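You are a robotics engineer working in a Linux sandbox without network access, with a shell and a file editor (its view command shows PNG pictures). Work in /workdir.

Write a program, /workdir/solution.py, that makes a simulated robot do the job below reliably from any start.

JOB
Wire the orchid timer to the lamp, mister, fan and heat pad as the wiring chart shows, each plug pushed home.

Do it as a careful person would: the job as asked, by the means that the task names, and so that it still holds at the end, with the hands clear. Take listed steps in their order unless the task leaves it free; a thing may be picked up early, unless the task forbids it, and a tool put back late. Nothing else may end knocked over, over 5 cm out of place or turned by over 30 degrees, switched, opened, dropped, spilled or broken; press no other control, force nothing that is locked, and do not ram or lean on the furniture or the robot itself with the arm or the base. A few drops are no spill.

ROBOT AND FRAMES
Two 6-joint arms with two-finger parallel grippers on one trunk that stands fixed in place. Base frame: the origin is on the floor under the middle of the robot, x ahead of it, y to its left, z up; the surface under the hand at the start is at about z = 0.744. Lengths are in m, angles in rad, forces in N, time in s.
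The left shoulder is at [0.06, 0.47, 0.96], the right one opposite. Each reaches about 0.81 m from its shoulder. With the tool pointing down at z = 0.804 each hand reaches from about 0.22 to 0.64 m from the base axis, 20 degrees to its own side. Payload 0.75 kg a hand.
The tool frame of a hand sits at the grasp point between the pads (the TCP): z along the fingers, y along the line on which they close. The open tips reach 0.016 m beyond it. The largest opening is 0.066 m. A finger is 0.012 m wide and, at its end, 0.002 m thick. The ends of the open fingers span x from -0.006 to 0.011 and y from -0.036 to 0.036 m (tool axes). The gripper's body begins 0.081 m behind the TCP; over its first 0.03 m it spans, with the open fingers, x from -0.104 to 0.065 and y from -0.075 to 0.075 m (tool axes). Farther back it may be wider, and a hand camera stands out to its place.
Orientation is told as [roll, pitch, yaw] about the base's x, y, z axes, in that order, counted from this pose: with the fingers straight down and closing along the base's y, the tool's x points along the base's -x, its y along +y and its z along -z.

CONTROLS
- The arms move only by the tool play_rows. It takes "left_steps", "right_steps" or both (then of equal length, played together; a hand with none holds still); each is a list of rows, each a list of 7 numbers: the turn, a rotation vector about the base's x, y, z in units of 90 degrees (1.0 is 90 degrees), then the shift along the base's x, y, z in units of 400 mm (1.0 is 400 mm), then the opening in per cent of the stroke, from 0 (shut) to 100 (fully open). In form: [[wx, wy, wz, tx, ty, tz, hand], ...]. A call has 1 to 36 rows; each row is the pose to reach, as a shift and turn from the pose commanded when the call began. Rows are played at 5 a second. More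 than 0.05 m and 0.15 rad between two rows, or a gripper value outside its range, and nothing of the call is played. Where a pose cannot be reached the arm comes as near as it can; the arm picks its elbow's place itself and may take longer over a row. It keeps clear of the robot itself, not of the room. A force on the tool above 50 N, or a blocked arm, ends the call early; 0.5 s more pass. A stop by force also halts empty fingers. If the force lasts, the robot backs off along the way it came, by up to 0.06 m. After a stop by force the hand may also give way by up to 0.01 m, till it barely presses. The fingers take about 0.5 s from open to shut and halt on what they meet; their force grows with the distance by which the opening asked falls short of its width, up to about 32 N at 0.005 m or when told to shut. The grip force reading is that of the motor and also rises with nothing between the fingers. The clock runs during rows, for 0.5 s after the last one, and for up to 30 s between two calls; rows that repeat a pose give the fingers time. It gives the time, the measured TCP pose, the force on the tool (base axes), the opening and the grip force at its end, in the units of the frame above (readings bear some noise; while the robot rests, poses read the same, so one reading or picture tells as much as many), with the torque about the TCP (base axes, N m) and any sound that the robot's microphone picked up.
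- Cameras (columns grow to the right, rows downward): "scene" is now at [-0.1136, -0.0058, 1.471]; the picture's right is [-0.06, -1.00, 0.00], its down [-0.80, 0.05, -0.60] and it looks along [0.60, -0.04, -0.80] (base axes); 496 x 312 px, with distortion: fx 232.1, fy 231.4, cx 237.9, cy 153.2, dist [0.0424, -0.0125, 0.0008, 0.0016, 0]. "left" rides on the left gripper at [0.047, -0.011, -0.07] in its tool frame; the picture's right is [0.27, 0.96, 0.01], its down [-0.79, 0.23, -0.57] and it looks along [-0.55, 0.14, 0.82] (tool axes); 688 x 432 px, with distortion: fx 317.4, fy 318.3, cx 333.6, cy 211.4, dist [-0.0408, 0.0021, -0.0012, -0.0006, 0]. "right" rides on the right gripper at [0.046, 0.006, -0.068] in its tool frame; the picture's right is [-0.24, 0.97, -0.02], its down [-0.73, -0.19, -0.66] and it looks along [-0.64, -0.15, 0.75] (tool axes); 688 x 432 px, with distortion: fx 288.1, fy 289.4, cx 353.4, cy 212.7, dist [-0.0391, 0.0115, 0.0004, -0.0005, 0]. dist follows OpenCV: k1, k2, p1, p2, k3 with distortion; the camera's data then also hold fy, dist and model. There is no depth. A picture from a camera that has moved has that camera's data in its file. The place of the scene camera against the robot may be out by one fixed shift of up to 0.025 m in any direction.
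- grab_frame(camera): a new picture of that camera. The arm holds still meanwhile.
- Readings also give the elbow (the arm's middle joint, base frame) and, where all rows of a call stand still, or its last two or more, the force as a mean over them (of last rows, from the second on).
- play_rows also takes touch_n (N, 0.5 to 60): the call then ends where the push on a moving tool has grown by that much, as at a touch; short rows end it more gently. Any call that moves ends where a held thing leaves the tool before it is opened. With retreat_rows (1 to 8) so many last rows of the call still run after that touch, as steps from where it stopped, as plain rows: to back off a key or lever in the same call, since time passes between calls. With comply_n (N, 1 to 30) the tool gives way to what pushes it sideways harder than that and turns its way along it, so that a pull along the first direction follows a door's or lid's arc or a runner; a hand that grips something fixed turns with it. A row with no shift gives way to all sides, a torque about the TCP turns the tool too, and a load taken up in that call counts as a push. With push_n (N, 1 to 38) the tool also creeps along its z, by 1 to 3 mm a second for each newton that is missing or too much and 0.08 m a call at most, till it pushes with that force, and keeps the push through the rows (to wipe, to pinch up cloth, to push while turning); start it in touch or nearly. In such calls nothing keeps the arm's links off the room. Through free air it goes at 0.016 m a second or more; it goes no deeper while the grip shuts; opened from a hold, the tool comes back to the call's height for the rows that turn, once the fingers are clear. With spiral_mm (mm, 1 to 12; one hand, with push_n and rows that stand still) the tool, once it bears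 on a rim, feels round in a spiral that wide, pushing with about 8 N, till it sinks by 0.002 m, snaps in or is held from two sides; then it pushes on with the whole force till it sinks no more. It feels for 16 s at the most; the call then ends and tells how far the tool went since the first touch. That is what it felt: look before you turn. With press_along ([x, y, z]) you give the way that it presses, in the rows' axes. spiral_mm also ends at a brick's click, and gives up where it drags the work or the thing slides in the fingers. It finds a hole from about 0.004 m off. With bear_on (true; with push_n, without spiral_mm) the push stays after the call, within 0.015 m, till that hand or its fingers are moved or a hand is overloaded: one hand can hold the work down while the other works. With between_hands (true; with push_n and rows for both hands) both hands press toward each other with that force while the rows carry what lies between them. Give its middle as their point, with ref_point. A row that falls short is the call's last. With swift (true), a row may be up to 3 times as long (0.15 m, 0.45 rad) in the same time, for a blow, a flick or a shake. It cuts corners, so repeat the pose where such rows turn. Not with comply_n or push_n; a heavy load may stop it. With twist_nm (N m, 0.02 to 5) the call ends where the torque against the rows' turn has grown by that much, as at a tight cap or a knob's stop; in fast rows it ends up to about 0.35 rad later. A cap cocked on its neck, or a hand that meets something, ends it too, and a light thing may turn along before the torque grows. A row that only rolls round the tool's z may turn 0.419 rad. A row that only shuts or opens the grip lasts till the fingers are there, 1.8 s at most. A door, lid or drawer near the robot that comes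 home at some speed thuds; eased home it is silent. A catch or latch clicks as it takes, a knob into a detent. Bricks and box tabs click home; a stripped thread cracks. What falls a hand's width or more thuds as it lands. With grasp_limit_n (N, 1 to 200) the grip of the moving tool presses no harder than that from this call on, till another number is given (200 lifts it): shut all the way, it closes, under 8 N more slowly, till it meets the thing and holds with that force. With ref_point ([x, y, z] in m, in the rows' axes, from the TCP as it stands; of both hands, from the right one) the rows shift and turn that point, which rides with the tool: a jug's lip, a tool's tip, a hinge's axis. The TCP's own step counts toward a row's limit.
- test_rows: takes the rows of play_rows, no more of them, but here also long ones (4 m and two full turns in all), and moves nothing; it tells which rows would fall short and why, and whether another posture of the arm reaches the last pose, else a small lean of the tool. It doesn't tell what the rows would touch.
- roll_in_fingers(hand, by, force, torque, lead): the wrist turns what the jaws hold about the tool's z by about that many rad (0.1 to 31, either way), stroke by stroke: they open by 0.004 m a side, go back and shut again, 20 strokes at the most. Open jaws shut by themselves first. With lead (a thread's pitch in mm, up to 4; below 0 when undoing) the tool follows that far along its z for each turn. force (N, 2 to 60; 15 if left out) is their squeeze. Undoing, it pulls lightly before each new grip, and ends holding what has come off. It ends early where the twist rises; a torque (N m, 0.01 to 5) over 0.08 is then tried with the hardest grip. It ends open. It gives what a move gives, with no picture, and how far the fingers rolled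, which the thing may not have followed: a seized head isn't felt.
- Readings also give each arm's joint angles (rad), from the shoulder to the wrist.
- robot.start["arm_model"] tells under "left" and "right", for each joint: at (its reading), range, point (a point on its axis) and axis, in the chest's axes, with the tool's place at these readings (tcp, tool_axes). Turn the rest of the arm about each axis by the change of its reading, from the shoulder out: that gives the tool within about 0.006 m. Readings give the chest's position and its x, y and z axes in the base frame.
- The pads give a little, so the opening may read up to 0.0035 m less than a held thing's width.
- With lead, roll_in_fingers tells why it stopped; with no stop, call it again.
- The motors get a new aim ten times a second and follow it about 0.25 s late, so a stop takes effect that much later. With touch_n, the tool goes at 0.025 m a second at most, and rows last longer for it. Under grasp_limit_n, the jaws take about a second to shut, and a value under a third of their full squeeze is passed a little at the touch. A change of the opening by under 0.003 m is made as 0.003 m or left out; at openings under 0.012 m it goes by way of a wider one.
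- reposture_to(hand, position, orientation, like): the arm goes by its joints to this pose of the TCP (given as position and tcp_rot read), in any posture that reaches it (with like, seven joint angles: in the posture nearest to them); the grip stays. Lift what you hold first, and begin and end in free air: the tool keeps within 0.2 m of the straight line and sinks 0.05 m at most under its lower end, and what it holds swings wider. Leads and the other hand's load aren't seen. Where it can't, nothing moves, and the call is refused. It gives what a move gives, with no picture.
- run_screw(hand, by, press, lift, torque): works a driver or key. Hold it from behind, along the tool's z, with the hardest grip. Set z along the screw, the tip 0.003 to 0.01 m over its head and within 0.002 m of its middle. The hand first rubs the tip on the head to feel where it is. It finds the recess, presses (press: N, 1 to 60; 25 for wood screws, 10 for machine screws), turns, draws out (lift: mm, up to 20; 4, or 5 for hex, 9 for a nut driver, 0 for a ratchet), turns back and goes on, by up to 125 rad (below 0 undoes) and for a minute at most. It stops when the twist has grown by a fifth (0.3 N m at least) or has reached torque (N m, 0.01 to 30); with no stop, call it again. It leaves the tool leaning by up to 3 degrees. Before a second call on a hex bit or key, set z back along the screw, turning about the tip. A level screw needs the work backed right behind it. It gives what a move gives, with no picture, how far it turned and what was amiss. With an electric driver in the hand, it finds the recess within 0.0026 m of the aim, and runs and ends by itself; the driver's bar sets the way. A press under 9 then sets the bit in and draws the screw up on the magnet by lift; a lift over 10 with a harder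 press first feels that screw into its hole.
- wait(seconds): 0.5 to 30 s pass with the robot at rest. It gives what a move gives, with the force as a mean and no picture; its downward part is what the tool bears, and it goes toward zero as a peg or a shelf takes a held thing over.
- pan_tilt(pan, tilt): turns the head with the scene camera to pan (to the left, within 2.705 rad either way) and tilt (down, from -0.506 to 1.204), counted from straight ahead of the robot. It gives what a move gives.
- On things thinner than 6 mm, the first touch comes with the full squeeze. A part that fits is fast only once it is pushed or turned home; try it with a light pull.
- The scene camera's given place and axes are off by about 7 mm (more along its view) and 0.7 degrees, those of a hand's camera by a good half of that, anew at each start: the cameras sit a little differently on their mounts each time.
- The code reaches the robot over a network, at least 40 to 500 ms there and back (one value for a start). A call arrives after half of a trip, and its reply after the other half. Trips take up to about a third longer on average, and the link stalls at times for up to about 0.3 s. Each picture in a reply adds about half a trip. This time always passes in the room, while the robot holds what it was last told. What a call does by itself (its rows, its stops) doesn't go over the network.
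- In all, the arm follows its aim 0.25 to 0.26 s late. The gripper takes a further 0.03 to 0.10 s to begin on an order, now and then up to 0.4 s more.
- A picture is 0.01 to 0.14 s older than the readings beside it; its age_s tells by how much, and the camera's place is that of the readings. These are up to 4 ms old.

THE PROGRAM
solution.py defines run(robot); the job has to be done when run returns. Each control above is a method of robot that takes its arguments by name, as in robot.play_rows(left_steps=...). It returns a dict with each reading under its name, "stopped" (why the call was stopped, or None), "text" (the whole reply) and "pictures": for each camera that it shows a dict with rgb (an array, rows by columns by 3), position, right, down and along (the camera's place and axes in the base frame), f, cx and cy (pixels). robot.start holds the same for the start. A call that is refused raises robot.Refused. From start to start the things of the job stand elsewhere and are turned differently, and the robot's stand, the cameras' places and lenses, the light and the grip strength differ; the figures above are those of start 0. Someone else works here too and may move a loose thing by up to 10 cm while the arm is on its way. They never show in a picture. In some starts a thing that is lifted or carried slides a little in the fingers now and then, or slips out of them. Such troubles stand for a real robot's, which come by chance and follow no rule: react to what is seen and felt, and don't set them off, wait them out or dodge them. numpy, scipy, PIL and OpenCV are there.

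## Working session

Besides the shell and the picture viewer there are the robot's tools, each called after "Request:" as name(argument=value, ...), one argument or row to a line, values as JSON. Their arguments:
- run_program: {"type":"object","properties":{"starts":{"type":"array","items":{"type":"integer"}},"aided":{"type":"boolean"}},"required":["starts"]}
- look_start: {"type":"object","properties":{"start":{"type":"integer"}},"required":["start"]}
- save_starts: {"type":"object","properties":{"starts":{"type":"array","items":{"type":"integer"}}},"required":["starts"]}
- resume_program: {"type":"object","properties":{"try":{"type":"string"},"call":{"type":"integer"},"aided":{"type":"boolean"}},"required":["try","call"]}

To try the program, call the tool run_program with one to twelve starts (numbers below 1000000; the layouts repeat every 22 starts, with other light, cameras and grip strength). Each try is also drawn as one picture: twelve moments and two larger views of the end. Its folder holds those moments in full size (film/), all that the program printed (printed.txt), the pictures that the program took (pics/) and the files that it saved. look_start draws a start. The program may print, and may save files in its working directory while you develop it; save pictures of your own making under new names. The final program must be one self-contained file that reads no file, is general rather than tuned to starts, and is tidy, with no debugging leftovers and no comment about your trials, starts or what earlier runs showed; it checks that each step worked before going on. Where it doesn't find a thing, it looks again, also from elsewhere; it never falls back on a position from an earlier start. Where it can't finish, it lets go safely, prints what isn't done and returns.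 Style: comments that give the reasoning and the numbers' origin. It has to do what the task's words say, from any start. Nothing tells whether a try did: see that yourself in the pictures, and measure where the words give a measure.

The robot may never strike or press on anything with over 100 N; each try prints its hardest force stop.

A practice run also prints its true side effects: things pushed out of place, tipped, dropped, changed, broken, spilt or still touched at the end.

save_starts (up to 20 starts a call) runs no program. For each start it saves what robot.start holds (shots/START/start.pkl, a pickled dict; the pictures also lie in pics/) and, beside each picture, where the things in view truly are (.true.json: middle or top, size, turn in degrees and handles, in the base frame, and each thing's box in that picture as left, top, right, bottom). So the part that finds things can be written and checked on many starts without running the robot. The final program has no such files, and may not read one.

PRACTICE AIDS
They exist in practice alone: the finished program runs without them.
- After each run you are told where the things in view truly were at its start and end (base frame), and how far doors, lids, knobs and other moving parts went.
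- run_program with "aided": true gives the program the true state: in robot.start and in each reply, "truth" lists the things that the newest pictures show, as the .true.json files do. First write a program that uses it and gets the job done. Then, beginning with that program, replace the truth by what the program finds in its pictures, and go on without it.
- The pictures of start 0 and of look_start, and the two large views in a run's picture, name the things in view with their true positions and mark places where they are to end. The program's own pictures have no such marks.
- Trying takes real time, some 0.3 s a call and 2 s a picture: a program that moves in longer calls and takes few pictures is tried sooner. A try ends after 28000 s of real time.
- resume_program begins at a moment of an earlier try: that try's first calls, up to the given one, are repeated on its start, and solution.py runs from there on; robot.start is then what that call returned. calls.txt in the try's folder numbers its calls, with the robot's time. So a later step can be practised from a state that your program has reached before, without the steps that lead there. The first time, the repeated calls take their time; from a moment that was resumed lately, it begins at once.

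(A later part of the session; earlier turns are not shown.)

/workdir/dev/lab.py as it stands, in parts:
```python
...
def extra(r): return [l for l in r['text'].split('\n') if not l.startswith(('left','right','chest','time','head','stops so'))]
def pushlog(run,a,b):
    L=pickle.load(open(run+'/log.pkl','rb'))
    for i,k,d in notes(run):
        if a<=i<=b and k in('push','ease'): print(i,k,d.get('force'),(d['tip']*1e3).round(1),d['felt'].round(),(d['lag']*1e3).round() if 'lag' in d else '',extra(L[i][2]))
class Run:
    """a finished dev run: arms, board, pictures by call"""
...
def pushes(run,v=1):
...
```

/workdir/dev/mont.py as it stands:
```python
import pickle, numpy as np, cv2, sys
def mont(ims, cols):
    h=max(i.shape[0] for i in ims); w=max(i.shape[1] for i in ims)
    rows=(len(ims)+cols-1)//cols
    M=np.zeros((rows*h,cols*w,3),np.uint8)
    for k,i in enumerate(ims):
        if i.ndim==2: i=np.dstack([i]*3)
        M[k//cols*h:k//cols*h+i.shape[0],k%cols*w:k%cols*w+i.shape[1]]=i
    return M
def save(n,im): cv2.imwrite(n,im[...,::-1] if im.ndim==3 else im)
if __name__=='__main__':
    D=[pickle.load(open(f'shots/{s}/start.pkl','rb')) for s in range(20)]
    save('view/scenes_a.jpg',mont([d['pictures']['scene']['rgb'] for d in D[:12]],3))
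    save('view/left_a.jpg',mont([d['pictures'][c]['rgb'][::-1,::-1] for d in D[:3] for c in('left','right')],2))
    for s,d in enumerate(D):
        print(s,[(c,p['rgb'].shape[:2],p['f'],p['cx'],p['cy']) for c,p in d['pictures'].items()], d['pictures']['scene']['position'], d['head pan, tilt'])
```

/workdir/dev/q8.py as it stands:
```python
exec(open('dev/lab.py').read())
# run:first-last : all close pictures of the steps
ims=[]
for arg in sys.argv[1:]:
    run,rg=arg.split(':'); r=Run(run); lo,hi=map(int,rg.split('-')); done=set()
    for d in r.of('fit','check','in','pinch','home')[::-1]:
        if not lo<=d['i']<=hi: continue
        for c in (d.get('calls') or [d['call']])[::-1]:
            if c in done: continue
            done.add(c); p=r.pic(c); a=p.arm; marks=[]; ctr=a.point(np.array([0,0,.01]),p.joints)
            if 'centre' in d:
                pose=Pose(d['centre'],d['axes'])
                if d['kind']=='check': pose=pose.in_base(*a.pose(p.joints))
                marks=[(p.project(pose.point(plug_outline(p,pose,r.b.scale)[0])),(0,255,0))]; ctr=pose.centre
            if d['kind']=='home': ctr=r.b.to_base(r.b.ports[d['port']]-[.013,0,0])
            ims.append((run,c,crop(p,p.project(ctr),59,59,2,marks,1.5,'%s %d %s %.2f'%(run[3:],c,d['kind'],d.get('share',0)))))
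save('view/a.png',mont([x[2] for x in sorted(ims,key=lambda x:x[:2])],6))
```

Request:
run_program(
  starts=[45,57,62,63,44,50,52,53],
  aided=true,
)

```text
start 45: the program ran to its end; ended at 871 s after 423 calls; force stops 0; side effects: none; picture: runs/029_start45/film.png
truly, at the start (base frame, m): black lead middle [0.308, 0.165, 0.74]; barrel plug middle [0.379, 0.254, 0.742], turned 124.0 degrees; barrel plug middle [0.436, 0.185, 0.742], turned 99.0 degrees; black lead middle [0.36, 0.115, 0.741]; barrel plug middle [0.448, 0.222, 0.742], turned 124.0 degrees; barrel plug middle [0.483, 0.092, 0.742], turned 105.0 degrees; black lead middle [0.315, -0.094, 0.738]; barrel plug middle [0.397, -0.022, 0.742], turned 124.0 degrees; barrel plug middle [0.437, -0.06, 0.742], turned 119.0 degrees; black lead middle [0.408, -0.131, 0.741]; barrel plug middle [0.529, -0.2, 0.742], turned 50.0 degrees; barrel plug middle [0.448, -0.223, 0.742], turned 56.0 degrees; perch middle [0.377, 0.424, 0.754], turned -71.0 degrees; perch middle [0.36, 0.474, 0.754], turned -71.0 degrees; perch block middle [0.364, 0.503, 0.745], turned -71.0 degrees; ant moat middle [0.531, 0.486, 0.745], turned 89.0 degrees
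truly, at the end (base frame, m): black lead middle [0.393, 0.126, 0.753]; barrel plug middle [0.497, 0.2, 0.769], turned 98.0 degrees; barrel plug middle [0.514, 0.072, 0.769], turned 98.0 degrees; black lead middle [0.418, 0.173, 0.751]; barrel plug middle [0.482, 0.334, 0.769], turned 99.0 degrees; barrel plug middle [0.518, 0.036, 0.769], turned 96.0 degrees; black lead middle [0.426, -0.121, 0.75]; barrel plug middle [0.528, -0.038, 0.769], turned 98.0 degrees; barrel plug middle [0.545, -0.167, 0.769], turned 98.0 degrees; black lead middle [0.461, -0.162, 0.754]; barrel plug middle [0.523, -0.002, 0.769], turned 99.0 degrees; barrel plug middle [0.566, -0.3, 0.769], turned 97.0 degrees; perch middle [0.36, 0.474, 0.754], turned -71.0 degrees; perch middle [0.343, 0.524, 0.754], turned -71.0 degrees; perch middle [0.377, 0.424, 0.754], turned -71.0 degrees; perch middle [0.326, 0.574, 0.754], turned -71.0 degrees
55 l 3; 90 l 0; 121 l drag; 145 r 4; 182 r 6; 217 r 7; 253 r 5; 284 l drag; Looking again: the left arm was stopped: stopped in row 2 (left hand): the held thing left the tool; the commanded pose is now the measured one.
305 l drag; 330 l 1; 365 l 2; All eight plugs are home, as the chart shows.

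start 57: the program ran to its end; ended at 834 s after 399 calls; force stops 0; side effects: none; picture: runs/029_start57/film.png
truly, at the start (base frame, m): black lead middle [0.362, 0.169, 0.752]; barrel plug middle [0.41, 0.302, 0.754], turned 153.0 degrees; barrel plug middle [0.43, 0.226, 0.754], turned 174.0 degrees; black lead middle [0.367, 0.156, 0.75]; barrel plug middle [0.455, 0.096, 0.754], turned 40.0 degrees; barrel plug middle [0.451, 0.065, 0.754], turned 48.0 degrees; black lead middle [0.356, -0.092, 0.75]; barrel plug middle [0.475, -0.093, 0.754], turned 77.0 degrees; barrel plug middle [0.453, -0.179, 0.754], turned 62.0 degrees; black lead middle [0.277, -0.169, 0.75]; barrel plug middle [0.396, -0.226, 0.754], turned 19.0 degrees; barrel plug middle [0.292, -0.293, 0.754], turned 44.0 degrees; perch middle [0.352, 0.467, 0.767], turned -125.0 degrees
truly, at the end (base frame, m): black lead middle [0.44, 0.163, 0.77]; barrel plug middle [0.539, 0.306, 0.782], turned 85.0 degrees; barrel plug middle [0.512, 0.006, 0.782], turned 85.0 degrees; black lead middle [0.409, 0.12, 0.762]; barrel plug middle [0.526, 0.172, 0.782], turned 85.0 degrees; barrel plug middle [0.515, 0.044, 0.782], turned 85.0 degrees; black lead middle [0.389, -0.126, 0.762]; barrel plug middle [0.506, -0.07, 0.782], turned 85.0 degrees; barrel plug middle [0.496, -0.197, 0.782], turned 85.0 degrees; black lead middle [0.413, -0.177, 0.77]; barrel plug middle [0.509, -0.032, 0.782], turned 86.0 degrees; barrel plug middle [0.486, -0.332, 0.782], turned 85.0 degrees; perch middle [0.352, 0.467, 0.767], turned -125.0 degrees; perch middle [0.385, 0.513, 0.767], turned -125.0 degrees; perch block middle [0.413, 0.528, 0.758], turned -125.0 degrees; perch middle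 [0.418, 0.56, 0.767], turned -125.0 degrees
56 r 6; 94 r 5; 135 r 4; 177 r 7; 219 l 1; 261 l 2; 302 l 0; 345 l 3; All eight plugs are home, as the chart shows.

start 62: the program ran to its end; ended at 682 s after 364 calls; force stops 0; side effects: none; picture: runs/029_start62/film.png
truly, at the start (base frame, m): black lead middle [0.294, 0.257, 0.737]; barrel plug middle [0.384, 0.376, 0.741], turned 120.0 degrees; barrel plug middle [0.418, 0.203, 0.741], turned 105.0 degrees; black lead middle [0.338, 0.139, 0.737]; barrel plug middle [0.459, 0.178, 0.741], turned 96.0 degrees; barrel plug middle [0.44, 0.07, 0.741], turned 47.0 degrees; black lead middle [0.293, -0.072, 0.738]; barrel plug middle [0.413, -0.086, 0.741], turned 104.0 degrees; barrel plug middle [0.396, -0.064, 0.741], turned 97.0 degrees; black lead middle [0.295, -0.143, 0.737]; barrel plug middle [0.397, -0.133, 0.741], turned 44.0 degrees; barrel plug middle [0.389, -0.242, 0.741], turned 27.0 degrees; perch middle [0.315, 0.467, 0.754], turned -76.0 degrees
truly, at the end (base frame, m): black lead middle [0.367, 0.121, 0.749]; barrel plug middle [0.481, 0.182, 0.769], turned 89.0 degrees; barrel plug middle [0.479, 0.056, 0.769], turned 89.0 degrees; black lead middle [0.396, 0.167, 0.753]; barrel plug middle [0.483, 0.317, 0.77], turned 90.0 degrees; barrel plug middle [0.479, 0.017, 0.769], turned 88.0 degrees; black lead middle [0.364, -0.121, 0.749]; barrel plug middle [0.478, -0.062, 0.769], turned 89.0 degrees; barrel plug middle [0.477, -0.188, 0.769], turned 89.0 degrees; black lead middle [0.393, -0.175, 0.751]; barrel plug middle [0.479, -0.023, 0.769], turned 90.0 degrees; barrel plug middle [0.476, -0.323, 0.769], turned 89.0 degrees; perch middle [0.315, 0.467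, 0.754], turned -76.0 degrees; perch middle [0.301, 0.524, 0.754], turned -76.0 degrees; perch middle [0.287, 0.58, 0.754], turned -76.0 degrees; perch block middle [0.308, 0.556, 0.745], turned -76.0 degrees
55 l 3; 94 l 0; 131 l 2; 168 l 1; 203 r 6; 240 r 5; 277 r 4; 312 r 7; All eight plugs are home, as the chart shows.

start 63: the program ran to its end; ended at 1830 s after 1052 calls; force stops 11, the hardest at 50 N; side effects: none; picture: runs/029_start63/film.png
truly, at the start (base frame, m): black lead middle [0.349, 0.075, 0.734]; barrel plug middle [0.408, 0.162, 0.739], turned 107.0 degrees; barrel plug middle [0.485, 0.108, 0.739], turned 131.0 degrees; black lead middle [0.332, -0.113, 0.734]; barrel plug middle [0.414, -0.049, 0.739], turned 129.0 degrees; barrel plug middle [0.455, -0.076, 0.739], turned 127.0 degrees; black lead middle [0.328, -0.172, 0.736]; barrel plug middle [0.451, -0.134, 0.739], turned 80.0 degrees; barrel plug middle [0.422, -0.172, 0.739], turned 133.0 degrees; black lead middle [0.339, -0.323, 0.734]; barrel plug middle [0.464, -0.27, 0.739], turned 82.0 degrees; barrel plug middle [0.431, -0.437, 0.739], turned 63.0 degrees; perch middle [0.396, 0.355, 0.753], turned -119.0 degrees; perch middle [0.425, 0.408, 0.753], turned -119.0 degrees
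truly, at the end (base frame, m): black lead middle [0.418, 0.023, 0.746]; barrel plug middle [0.538, 0.069, 0.767], turned 81.0 degrees; barrel plug middle [0.521, -0.056, 0.767], turned 80.0 degrees; black lead middle [0.384, -0.211, 0.749]; barrel plug middle [0.503, -0.172, 0.768], turned 81.0 degrees; barrel plug middle [0.486, -0.297, 0.767], turned 81.0 degrees; black lead middle [0.453, 0.065, 0.749]; barrel plug middle [0.559, 0.202, 0.767], turned 83.0 degrees; barrel plug middle [0.515, -0.095, 0.767], turned 81.0 degrees; black lead middle [0.403, -0.273, 0.749]; barrel plug middle [0.509, -0.135, 0.768], turned 85.0 degrees; barrel plug middle [0.468, -0.431, 0.767], turned 80.0 degrees; perch middle [0.396, 0.355, 0.753], turned -119.0 degrees; perch middle [0.425, 0.408, 0.753], turned -119.0 degrees; perch middle [0.454, 0.461, 0.753], turned -119.0 degrees; perch block middle [0.453, 0.427, 0.743], turned -119.0 degrees
56 r shift; 81 r 4; Looking again: a plug did not snap home.
140 r 7; 180 r 4; Looking again: a plug did not snap home.
231 r 4; Looking again: a plug did not snap home.
291 r 4; 330 r 6; 367 l 0; 415 r 3; Looking again: the right arm was stopped: stopped in row 4 (right hand): the force on the tool passed its limit at 50 N (the readings are from after the stop); the commanded pose is now the measured one.
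483 r 3; Looking again: a plug did not snap home.
549 r 3; Looking again: a plug did not snap home.
613 r 3; Looking again: a plug did not snap home.
675 r 3; Looking again: a plug did not snap home.
732 r 3; 769 r 5; Looking again: a plug did not snap home.
821 r 5; 863 l 2; Looking again: a move of the left arm was refused: row 1 steps farther than a row can; nothing moved.
Looking again: a move of the left arm was refused: row 1 steps farther than a row can; nothing moved.
908 l 2; Looking again: the fingers did not close on the plug alone.
954 l 2; 998 l 1; All eight plugs are home, as the chart shows.

start 44: the program ran to its end; ended at 779 s after 411 calls; force stops 0; side effects: none; picture: runs/029_start44/film.png
truly, at the start (base frame, m): black lead middle [0.333, 0.165, 0.747]; barrel plug middle [0.449, 0.222, 0.751], turned 132.0 degrees; barrel plug middle [0.428, 0.157, 0.751], turned 134.0 degrees; black lead middle [0.359, 0.049, 0.747]; barrel plug middle [0.477, 0.04, 0.751], turned 38.0 degrees; barrel plug middle [0.415, -0.078, 0.751], turned 21.0 degrees; black lead middle [0.344, -0.229, 0.747]; barrel plug middle [0.466, -0.18, 0.751], turned 97.0 degrees; barrel plug middle [0.445, -0.315, 0.751], turned 55.0 degrees; black lead middle [0.258, -0.413, 0.747]; barrel plug middle [0.282, -0.288, 0.751], turned 138.0 degrees; barrel plug middle [0.407, -0.4, 0.751], turned 101.0 degrees; perch middle [0.488, 0.286, 0.763], turned -70.0 degrees; perch middle [0.469, 0.337, 0.763], turned -70.0 degrees; wiring chart middle [0.768, -0.185, 0.867], turned -96.0 degrees; perch block middle [0.473, 0.368, 0.754], turned -70.0 degrees
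truly, at the end (base frame, m): black lead middle [0.43, 0.047, 0.762]; barrel plug middle [0.532, 0.186, 0.779], turned 84.0 degrees; barrel plug middle [0.496, -0.112, 0.779], turned 83.0 degrees; black lead middle [0.4, -0.022, 0.758]; barrel plug middle [0.516, 0.052, 0.779], turned 84.0 degrees; barrel plug middle [0.502, -0.074, 0.779], turned 83.0 degrees; black lead middle [0.369, -0.244, 0.758]; barrel plug middle [0.488, -0.189, 0.779], turned 84.0 degrees; barrel plug middle [0.475, -0.316, 0.779], turned 84.0 degrees; black lead middle [0.392, -0.292, 0.766]; barrel plug middle [0.493, -0.151, 0.779], turned 84.0 degrees; barrel plug middle [0.462, -0.45, 0.779], turned 83.0 degrees; perch middle [0.432, 0.44, 0.763], turned -70.0 degrees; perch middle [0.45, 0.388, 0.763], turned -70.0 degrees; perch middle [0.469, 0.337, 0.763], turned -70.0 degrees; perch block middle [0.473, 0.368, 0.754], turned -70.0 degrees
56 r 2; 93 l 1; 128 r 6; 165 r 5; 204 r 7; 243 r 4; 286 l shift; 316 r 3; 358 l 0; All eight plugs are home, as the chart shows.

start 50: the program ran to its end; ended at 785 s after 415 calls; force stops 0; side effects: none; picture: runs/029_start50/film.png
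truly, at the start (base frame, m): black lead middle [0.347, 0.095, 0.749]; barrel plug middle [0.447, 0.09, 0.753], turned 63.0 degrees; barrel plug middle [0.47, 0.056, 0.753], turned 89.0 degrees; black lead middle [0.361, -0.022, 0.749]; barrel plug middle [0.494, -0.011, 0.753], turned 66.0 degrees; barrel plug middle [0.445, -0.083, 0.753], turned 96.0 degrees; black lead middle [0.293, -0.138, 0.749]; barrel plug middle [0.413, -0.152, 0.753], turned 46.0 degrees; barrel plug middle [0.351, -0.267, 0.753], turned 50.0 degrees; black lead middle [0.302, -0.403, 0.749]; barrel plug middle [0.382, -0.303, 0.753], turned 129.0 degrees; barrel plug middle [0.43, -0.406, 0.753], turned 103.0 degrees
truly, at the end (base frame, m): black lead middle [0.477, 0.02, 0.768]; barrel plug middle [0.599, 0.144, 0.78], turned 76.0 degrees; barrel plug middle [0.522, -0.146, 0.781], turned 75.0 degrees; black lead middle [0.438, -0.022, 0.761]; barrel plug middle [0.563, 0.014, 0.781], turned 75.0 degrees; barrel plug middle [0.531, -0.11, 0.781], turned 75.0 degrees; black lead middle [0.378, -0.253, 0.762]; barrel plug middle [0.503, -0.22, 0.781], turned 75.0 degrees; barrel plug middle [0.47, -0.344, 0.781], turned 75.0 degrees; black lead middle [0.392, -0.307, 0.77]; barrel plug middle [0.511, -0.183, 0.782], turned 75.0 degrees; barrel plug middle [0.438, -0.475, 0.781], turned 75.0 degrees; perch middle [0.488, 0.328, 0.766], turned -114.0 degrees; perch middle [0.51, 0.379, 0.766], turned -114.0 degrees; perch middle [0.532, 0.43, 0.766], turned -114.0 degrees; perch block middle [0.534, 0.398, 0.757], turned -114.0 degrees
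55 l 1; 93 l shift; 120 r 2; 156 r 6; 191 r 5; 226 r 7; 264 l 0; 297 r 3; 332 r drag; 359 r 4; All eight plugs are home, as the chart shows.

start 52: the program ran to its end; ended at 828 s after 528 calls; force stops 0; side effects: none; picture: runs/029_start52/film.png
truly, at the start (base frame, m): black lead middle [0.364, 0.349, 0.738]; barrel plug middle [0.488, 0.296, 0.742], turned 32.0 degrees; barrel plug middle [0.338, 0.207, 0.742], turned 20.0 degrees; black lead middle [0.336, 0.036, 0.738]; barrel plug middle [0.378, 0.14, 0.742], turned 143.0 degrees; barrel plug middle [0.453, 0.083, 0.742], turned 91.0 degrees; black lead middle [0.31, -0.053, 0.739]; barrel plug middle [0.397, 0.038, 0.742], turned 116.0 degrees; barrel plug middle [0.443, -0.085, 0.742], turned 91.0 degrees; black lead middle [0.271, -0.196, 0.738]; barrel plug middle [0.382, -0.191, 0.742], turned 83.0 degrees; barrel plug middle [0.383, -0.261, 0.742], turned 70.0 degrees
truly, at the end (base frame, m): black lead middle [0.443, 0.188, 0.758]; barrel plug middle [0.53, 0.337, 0.77], turned 90.0 degrees; barrel plug middle [0.524, 0.036, 0.769], turned 89.0 degrees; black lead middle [0.414, 0.129, 0.749]; barrel plug middle [0.525, 0.202, 0.77], turned 89.0 degrees; barrel plug middle [0.524, 0.073, 0.769], turned 89.0 degrees; black lead middle [0.411, -0.107, 0.75]; barrel plug middle [0.523, -0.039, 0.77], turned 90.0 degrees; black lead middle [0.438, -0.151, 0.759]; barrel plug middle [0.524, -0.002, 0.77], turned 91.0 degrees; perch middle [0.364, 0.541, 0.753], turned -56.0 degrees; perch middle [0.393, 0.498, 0.753], turned -56.0 degrees; perch middle [0.335, 0.584, 0.753], turned -56.0 degrees; perch block middle [0.36, 0.57, 0.745], turned -56.0 degrees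; perch middle [0.305, 0.628, 0.753], turned -56.0 degrees; nectar bottle middle [0.509, 0.572, 0.816], turned 89.0 degrees
55 l 2; 91 l 1; 125 r 6; 160 r 5; 197 l 0; 234 l 3; 269 r 4; 305 r 7; Looking again: a plug did not snap home.
351 r 7; Looking again: a plug did not snap home.
413 r 7; Looking again: a plug did not snap home.
476 r 7; All eight plugs are home, as the chart shows.

start 53: the program ran to its end; ended at 1026 s after 570 calls; force stops 0; side effects: none; picture: runs/029_start53/film.png
truly, at the start (base frame, m): black lead middle [0.258, 0.297, 0.741]; barrel plug middle [0.336, 0.311, 0.741], turned 77.0 degrees; barrel plug middle [0.386, 0.34, 0.743], turned 97.0 degrees; black lead middle [0.254, 0.087, 0.737]; barrel plug middle [0.358, 0.08, 0.741], turned 44.0 degrees; barrel plug middle [0.35, -0.014, 0.741], turned 59.0 degrees; black lead middle [0.304, -0.102, 0.737]; barrel plug middle [0.404, -0.03, 0.741], turned 107.0 degrees; barrel plug middle [0.427, -0.106, 0.741], turned 107.0 degrees; black lead middle [0.41, -0.357, 0.737]; barrel plug middle [0.38, -0.249, 0.741], turned -168.0 degrees; barrel plug middle [0.429, -0.236, 0.741], turned -158.0 degrees; perch middle [0.3, 0.477, 0.753], turned -82.0 degrees
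truly, at the end (base frame, m): black lead middle [0.277, 0.313, 0.747]; black lead middle [0.253, 0.086, 0.737]; barrel plug middle [0.357, 0.077, 0.741], turned 44.0 degrees; barrel plug middle [0.35, -0.014, 0.741], turned 59.0 degrees; black lead middle [0.355, -0.104, 0.749]; barrel plug middle [0.459, -0.027, 0.769], turned 99.0 degrees; barrel plug middle [0.477, -0.152, 0.769], turned 98.0 degrees; black lead middle [0.39, -0.148, 0.756]; barrel plug middle [0.453, 0.011, 0.769], turned 99.0 degrees; barrel plug middle [0.498, -0.286, 0.769], turned 98.0 degrees; wiring chart middle [0.722, 0.071, 0.861], turned -82.0 degrees
56 r 5; 92 r 6; 127 r 7; 166 r 4; 199 l shift; 225 l shift; 250 l 0; 286 l drag; 308 l drag; 334 l drag; 360 l drag; 398 l drag; Looking again: a move of the left arm was refused: row 1 steps farther than a row can; nothing moved.
440 l drag; Looking again: a move of the left arm was refused: row 1 steps farther than a row can; nothing moved.
486 l 1; Looking again: a move of the left arm was refused: row 1 steps farther than a row can; nothing moved.
Looking again: a move of the left arm was refused: row 1 steps farther than a row can; nothing moved.
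Looking again: a move of the left arm was refused: row 1 steps farther than a row can; nothing moved.
Looking again: a move of the left arm was refused: row 1 steps farther than a row can; nothing moved.
Looking again: a move of the left arm was refused: row 1 steps farther than a row can; nothing moved.
Looking again: a move of the left arm was refused: row 1 steps farther than a row can; nothing moved.
Looking again: a move of the left arm was refused: row 1 steps farther than a row can; nothing moved.
Looking again: a move of the left arm was refused: row 1 steps farther than a row can; nothing moved.
Looking again: a move of the left arm was refused: row 1 steps farther than a row can; nothing moved.
Not finished: over a dozen steps in a row got no further. Still without a plug that is home: mister, timer 1, timer 2.
Not yet clear: a move of the left arm was refused: row 1 steps farther than a row can; nothing moved.
Not yet clear: a move of the left arm was refused: row 1 steps farther than a row can; nothing moved.
```

```bash
cd /workdir; python3 - <<'E'
exec(open('dev/lab.py').read())
for run in('029s53','029s63'):
    r=Run(run); A=r.A['left']; bad=[i for i,(n,k,x) in enumerate(r.L) if isinstance(x,str)]; print(run,bad[:6])
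    for b in [i for i in bad if i-1 not in bad][:3]:
        for m in [m for m in r.M if m[0]=='left' and m[-1]<b][-2:]: print(m[-1],'from',m[1].round(2),'goal',m[2].round(2),'got',m[5].round(2),extra(r.L[m[-1]][2])[1:])
        print('  ',b,np.round(r.L[b][1]['left_steps'][0],3))
E
```

```text
029s53 [413, 455, 502, 525, 544, 545]
410 from [0.62 0.07 2.59 0.05 0.63 0.11] goal [ 1.14  0.47  2.01 -0.23  0.73 -0.91] got [ 1.16  0.42  2.02 -0.21  0.83 -0.92] []
411 from [ 1.16  0.42  2.02 -0.21  0.83 -0.92] goal [ 1.14  0.51  2.01 -0.24  0.69 -0.89] got [ 1.16  0.45  2.01 -0.23  0.75 -0.9 ] []
   413 [-0.008 -0.009 -0.004 -0.015 -0.015  0.129 31.818]
452 from [0.61 0.11 2.57 0.04 0.63 0.11] goal [ 1.14  0.47  2.02 -0.24  0.72 -0.95] got [ 1.16  0.42  2.02 -0.23  0.81 -0.96] []
453 from [ 1.16  0.42  2.02 -0.23  0.81 -0.96] goal [ 1.14  0.51  2.02 -0.25  0.68 -0.94] got [ 1.16  0.45  2.02 -0.24  0.73 -0.94] []
   455 [-0.008 -0.011 -0.007 -0.016 -0.016  0.13  31.818]
497 from [ 0.95  0.57  1.87 -0.15  0.28  0.29] goal [ 0.95  0.61  1.86 -0.22  0.26  0.35] got [ 0.95  0.57  1.87 -0.15  0.28  0.28] []
499 from [ 0.95  0.57  1.87 -0.15  0.28  0.28] goal [ 0.95  0.61  1.86 -0.23  0.24  0.36] got [ 0.95  0.58  1.86 -0.15  0.26  0.28] []
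   502 [-0.001  0.001 -0.006 -0.014  0.011  0.128 31.818]
029s63 [879, 880]
874 from [ 0.91  1.05  0.96 -0.66  1.21  1.92] goal [ 0.91  1.05  1.   -0.66  1.22  1.93] got [ 0.91  1.05  0.96 -0.67  1.22  1.93] []
876 from [ 0.91  1.05  0.96 -0.67  1.22  1.93] goal [ 0.92  1.07  0.99 -0.68  1.23  1.95] got [ 0.92  1.07  0.94 -0.7   1.24  1.93] []
   879 [-0.039 -0.027 -0.017  0.025 -0.055  0.115 31.818]
```

```bash
cd /workdir && python3 - <<'E' | cut -c1-210
exec(open('dev/lab.py').read())
_e=extra; extra=lambda r:[l[:40] for l in _e(r)]
pushes('029s63')
import io,contextlib
f=io.StringIO()
with contextlib.redirect_stdout(f): pushes('029s52')
print(*f.getvalue().splitlines()[-5:],sep='\n')
E
```

```text
029s63 92 r 4 18/0 chk [ 0.4  0.1 -0.3] 0.92 hunt 11 8.1 8.2 8.4 7.9 7.9 7.7 7.7 7.5 7.5 7.3 7.1 -38.6 F -16 [ 6. 10. -5.] [40.4  5.8] lag1 -5 ease 7.8 stopped in row 2 (right hand): the force
029s63 149 r 7 25/15 chk [ 0.4  0.2 -0.4] 0.99 hunt 2 -0.3 3.0 3.9 5.8 6.4 6.4 7.2 7.4 8.6 12.1 F 28 [-30.  -4.  -3.] [-0.2 -0.4] lag1 -31 ease 12.0
029s63 189 r 4 17/0 chk [ 0.4 -0.  -0.3] 0.81 hunt 5 4.1 4.2 4.1 4.2 4.6 4.7 4.7 4.6 4.7 4.2 2.0 -5.7 F -4 [-5. -6. -1.] [20.9 22.4] lag1 0 ease 4.2 stopped in row 2 (right hand): the force
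029s63 240 r 4 23/0 chk [ 1.2  0.2 -0.7] 0.99 hunt 11 8.1 8.3 9.0 8.9 8.6 8.5 8.5 8.6 8.2 8.3 8.2 8.2 -35.1 F -16 [ 2.  6. -5.] [35.5  3.5] lag1 3 ease 8.7 stopped in row 2 (right hand): the force
029s63 301 r 4 23/0 chk [ 0.9  0.2 -0.4] 0.92 hunt 2 -1.9 2.7 2.9 4.5 7.2 8.0 9.1 10.8 F 22 [-17. -13. -17.] [ 0.4 -1.6] lag1 -27 ease 11.0
029s63 339 r 6 23/15 chk [ 1.2  0.2 -0.2] 0.91 hunt 2 -1.4 2.4 3.8 6.2 7.2 7.6 10.1 12.0 F 22 [-30.  -9.  -3.] [-0.5 -1.1] lag1 -66 ease 11.7
029s63 386 l 0 23/15 chk [-1.   0.6  1.5] 0.91 hunt 3 1.5 3.9 6.3 8.4 10.6 F 13 [-34.   8.  10.] [-0.2 -0.3] lag1 -41 ease 10.3
029s63 428 r 3 22/0 chk [ 0.4  0.2 -0. ] 0.94 hunt 17 9.0 9.0 9.1 9.1 8.5 8.6 8.4 8.4 8.4 7.9 8.0 7.8 8.2 F -28 [ 1.  1. -4.] [-0.8  2. ] lag1 0 ease 9.6 stopped in row 2 (right hand): the force stopped in row 
029s63 494 r 3 22/0 chk [ 1.3  0.2 -1.2] 0.97 hunt 11 8.4 8.5 8.5 8.6 8.3 8.4 8.3 8.3 8.2 8.2 8.0 8.0 -42.7 F -16 [ 7. 13. -4.] [40.5  8.4] lag1 -5 ease 8.3 stopped in row 2 (right hand): the force
029s63 559 r 3 17/0 chk [ 0.8  0.2 -0.8] 0.95 hunt 12 8.0 7.4 7.3 7.3 7.3 7.2 7.1 7.1 6.5 -46.9 F -18 [ 9. 15. -4.] [40.6  8.5] lag1 3 ease 8.0 stopped in row 2 (right hand): the force
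029s63 622 r 3 17/0 chk [0.  0.1 0.1] 0.97 hunt 10 7.6 8.0 7.7 7.6 7.5 7.5 7.4 7.5 7.3 -45.6 F -14 [ 8. 14. -5.] [42.6 10.9] lag1 -14 ease 7.7 stopped in row 2 (right hand): the force
029s63 686 r 3 20/0 chk [ 0.5  0.2 -0.7] 0.97 hunt 8 7.4 8.2 8.0 8.0 7.9 7.9 7.7 7.7 -22.0 F -10 [ 8. 12. -6.] [20.7 -1.6] lag1 13 ease 8.1
029s63 742 r 3 15/0 chk [ 0.6  0.2 -0.4] 0.96 hunt 2 -1.5 2.6 3.2 6.4 6.8 7.2 9.2 11.2 F 22 [-30. -23.  -9.] [ 0.2 -2.2] lag1 -76 ease 12.0
029s63 780 r 5 25/0 chk [ 0.5  0.2 -2.9] 0.89 hunt 5 4.2 4.2 4.2 4.3 4.4 4.3 4.6 4.9 4.9 5.0 3.9 2.9 -0.7 F -4 [-4. -4. -2.] [13.5 16.2] lag1 1 ease 4.8 stopped in row 2 (right hand): the force
029s63 835 r 5 27/0 chk [0.7 0.  1.4] 0.83 hunt 3 0.7 3.7 5.8 6.0 5.9 6.0 7.2 9.0 11.3 F 25 [-28. -10.  -5.] [ 0.1 -1. ] lag1 -97 ease 11.5
029s63 967 l 2 25/30 chk [-0.7  0.8  0.5] 0.95 hunt 3 1.3 3.0 3.5 3.9 5.6 7.2 7.9 10.1 F 22 [-31.  17.  -1.] [-0.9 -0.3] lag1 -73 ease 10.0
029s63 1010 l 1 31/0 chk [-0.4  0.6  0.1] 0.79 hunt 3 1.7 2.9 4.8 5.8 8.9 F 13 [-24.   7.   4.] [-0.7  0.1] lag1 -70 ease 8.9
029s52 280 r 4 27/-10 chk [ 1.1 -0.1 -0.5] 0.88 hunt 2 -0.1 3.4 6.2 7.0 9.1 11.9 F 16 [-17.  -6.  -4.] [-0.1 -1.1] lag1 -87 ease 11.4
029s52 314 r 7 20/0 chk [ 0.8 -0.  -0.5] 0.98 hunt 7 8.8 9.4 13.8 17.4 17.0 17.0 9.9 1.3 -11.0 F -8 [ 9.  4. -5.] [  4.2 -10.5] lag1 3 ease 17.1
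029s52 362 r 7 20/0 chk [ 0.2 -0.  -0.3] 0.98 hunt 6 5.0 8.1 9.4 12.1 15.9 15.9 15.6 9.0 0.0 F -6 [ 9.  3. -5.] [ 5.4 -4.8] lag1 1 ease 16.3
029s52 423 r 7 20/0 chk [ 0.2 -0.  -0.3] 0.98 hunt 7 4.8 8.6 9.6 10.4 13.2 18.6 17.9 17.8 10.4 0.1 F -6 [ 9.  3. -5.] [ 3.7 -6. ] lag1 0 ease 18.3
029s52 485 r 7 20/0 chk [ 0.5 -0.  -0.6] 0.98 hunt 2 -1.6 2.3 3.5 3.9 6.4 9.5 11.6 F 19 [-25.  -3.  -3.] [ 0.5 -0.3] lag1 -48 ease 11.5
```

```bash
cd /workdir && python3 - <<'E' | cut -c1-150
exec(open('dev/lab.py').read())
_e=extra; extra=lambda r:[l[:20] for l in _e(r)]
pushlog('runs/029_start63',92,110); print(); pushlog('runs/029_start63',189,199); print(); pushlog('runs/029_start52',314,328)
E
python3 dev/q8.py 029s63:92-110 029s63:189-199 029s52:314-330
```

```text
95 push 0 [-1.4  0.9  0.4] [-7. -9.  2.] [ -2.  -3. -24.  -3.  12.  -6.] []
96 push 1 [ 2.3 -0.9  1.1] [-6. -7.  2.] [ -5.  -3. -22.  -1.   8.  -2.] []
97 push 7 [ 3.8 -0.7 -0.7] [-14.  -9.   2.] [-39.  -8. -26. -14.  -3.   3.] []
98 push 10 [ 4.7 -0.4 -1.2] [-17.  -8.  -1.] [-56. -11. -27. -28.  -9.   4.] []
99 push 13 [ 6.8 -0.4 -1.9] [-18.  -6.  -4.] [-71. -22. -29. -31. -15.   3.] []
100 push 16 [ 7.6 -0.3 -1.9] [-25.  -9.  -6.] [-90. -24. -34. -35. -13.   1.] []
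101 push 19 [ 7.8  0.1 -1.8] [-19. -10. -13.] [-55. -60. -50. -30. -32.  -8.] []
102 push 22 [ 8.2  0.5 -2. ] [-21. -15. -12.] [-30. -66. -61. -29. -39. -19.] []
103 push 25 [ 8.2  0.6 -1.8] [-23. -19. -14.] [-29. -70. -67. -33. -40. -23.] []
104 push 28 [ 8.1  0.7 -1.8] [-31. -27. -15.] [-30. -73. -71. -36. -47. -25.] []
105 push 31 [ 8.2  0.8 -1.8] [-32. -28. -14.] [-35. -76. -75. -39. -53. -26.] []
106 push 34 [ 8.4  0.2 -1.6] [ 0. -1.  3.] [0. 0. 0. 0. 0. 0.] ['stopped in row 2 (ri']
108 ease None [ 7.8  0.2 -1.6] [ -5.  -6. -10.]  []
109 push 0 [ 7.9  0.3 -1.6] [ 12.  13. -14.] [  5. -53.   6.  -8.  -8.  -2.] []
110 push -2 [ 7.9  0.2 -1.5] [ 12.  10. -14.] [ 16. -48.  -0.  -1.   2.  -6.] []

192 push 0 [-1.4 -0.1  0.1] [-6. -8.  2.] [ -3.  -6. -16.  -1.  -7.  -1.] []
193 push 1 [ 3.1 -0.8  0.5] [ -9. -10.   3.] [ -3.  -9. -13.   1.  -4.   0.] []
194 push 7 [ 4.  -0.2 -1.3] [-13.  -8.   2.] [-40. -11. -22. -14.  -3.  -2.] []
195 push 10 [ 4.1 -0.1 -1.3] [-20. -11.   1.] [-58. -13. -28. -23.  -6.   0.] []
196 push 13 [ 4.2  0.  -1.4] [-19.  -6.   0.] [-75. -19. -29. -31. -16.   4.] []
197 push 16 [ 4.1  0.1 -1.5] [-21.  -4. -10.] [-89. -48. -31. -36. -25.  -3.] []
198 push 19 [ 4.2  0.2 -1.5] [-14.   4. -10.] [-80. -57. -28. -39. -31.  -5.] []
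199 push 22 [ 4.6  0.4 -1.4] [-21.  -8.  -9.] [-56. -64. -40. -37. -41. -19.] []

317 push 0 [-0.5 -0.2 -1. ] [-7. -4.  2.] [  0.  -4. -16.  -5.   6.   4.] []
318 push 1 [2.6 0.7 0. ] [-7. -2.  3.] [ -6.  -5. -15.   2.   1.  -2.] []
319 push 7 [ 4.3  0.5 -1.4] [-16.  -3.   1.] [-23. -10. -25.  -4.  -8.  -5.] []
320 push 10 [ 4.4  0.6 -1.4] [-13.   0.  -6.] [-32. -32. -35. -11. -19.  -2.] []
321 push 13 [ 6.6  0.3 -0. ] [-13.  -0.  -9.] [-39. -45. -33. -13. -26.  -5.] []
322 push 16 [8.8 0.3 0.9] [-26.  -4.   3.] [-45. -12. -42. -16. -24.   1.] []
323 push 19 [9.4 0.4 0.6] [-31.  -3.   4.] [-55. -13. -45. -20. -28.   3.] []
324 push 22 [13.8  0.3  1.1] [-26.  -1.   2.] [-62. -17. -45. -12. -27. -12.] []
325 push 25 [17.4  0.2  1.3] [-32.  -2.   0.] [-69. -17. -48. -20. -27.  -6.] []
327 ease None [17.1  0.1  1.4] [-2. -1.  3.]  []
328 push 0 [17.   0.1  1.7] [14.  6. -8.] [-10. -36.   2.  10.   9. -15.] []
```

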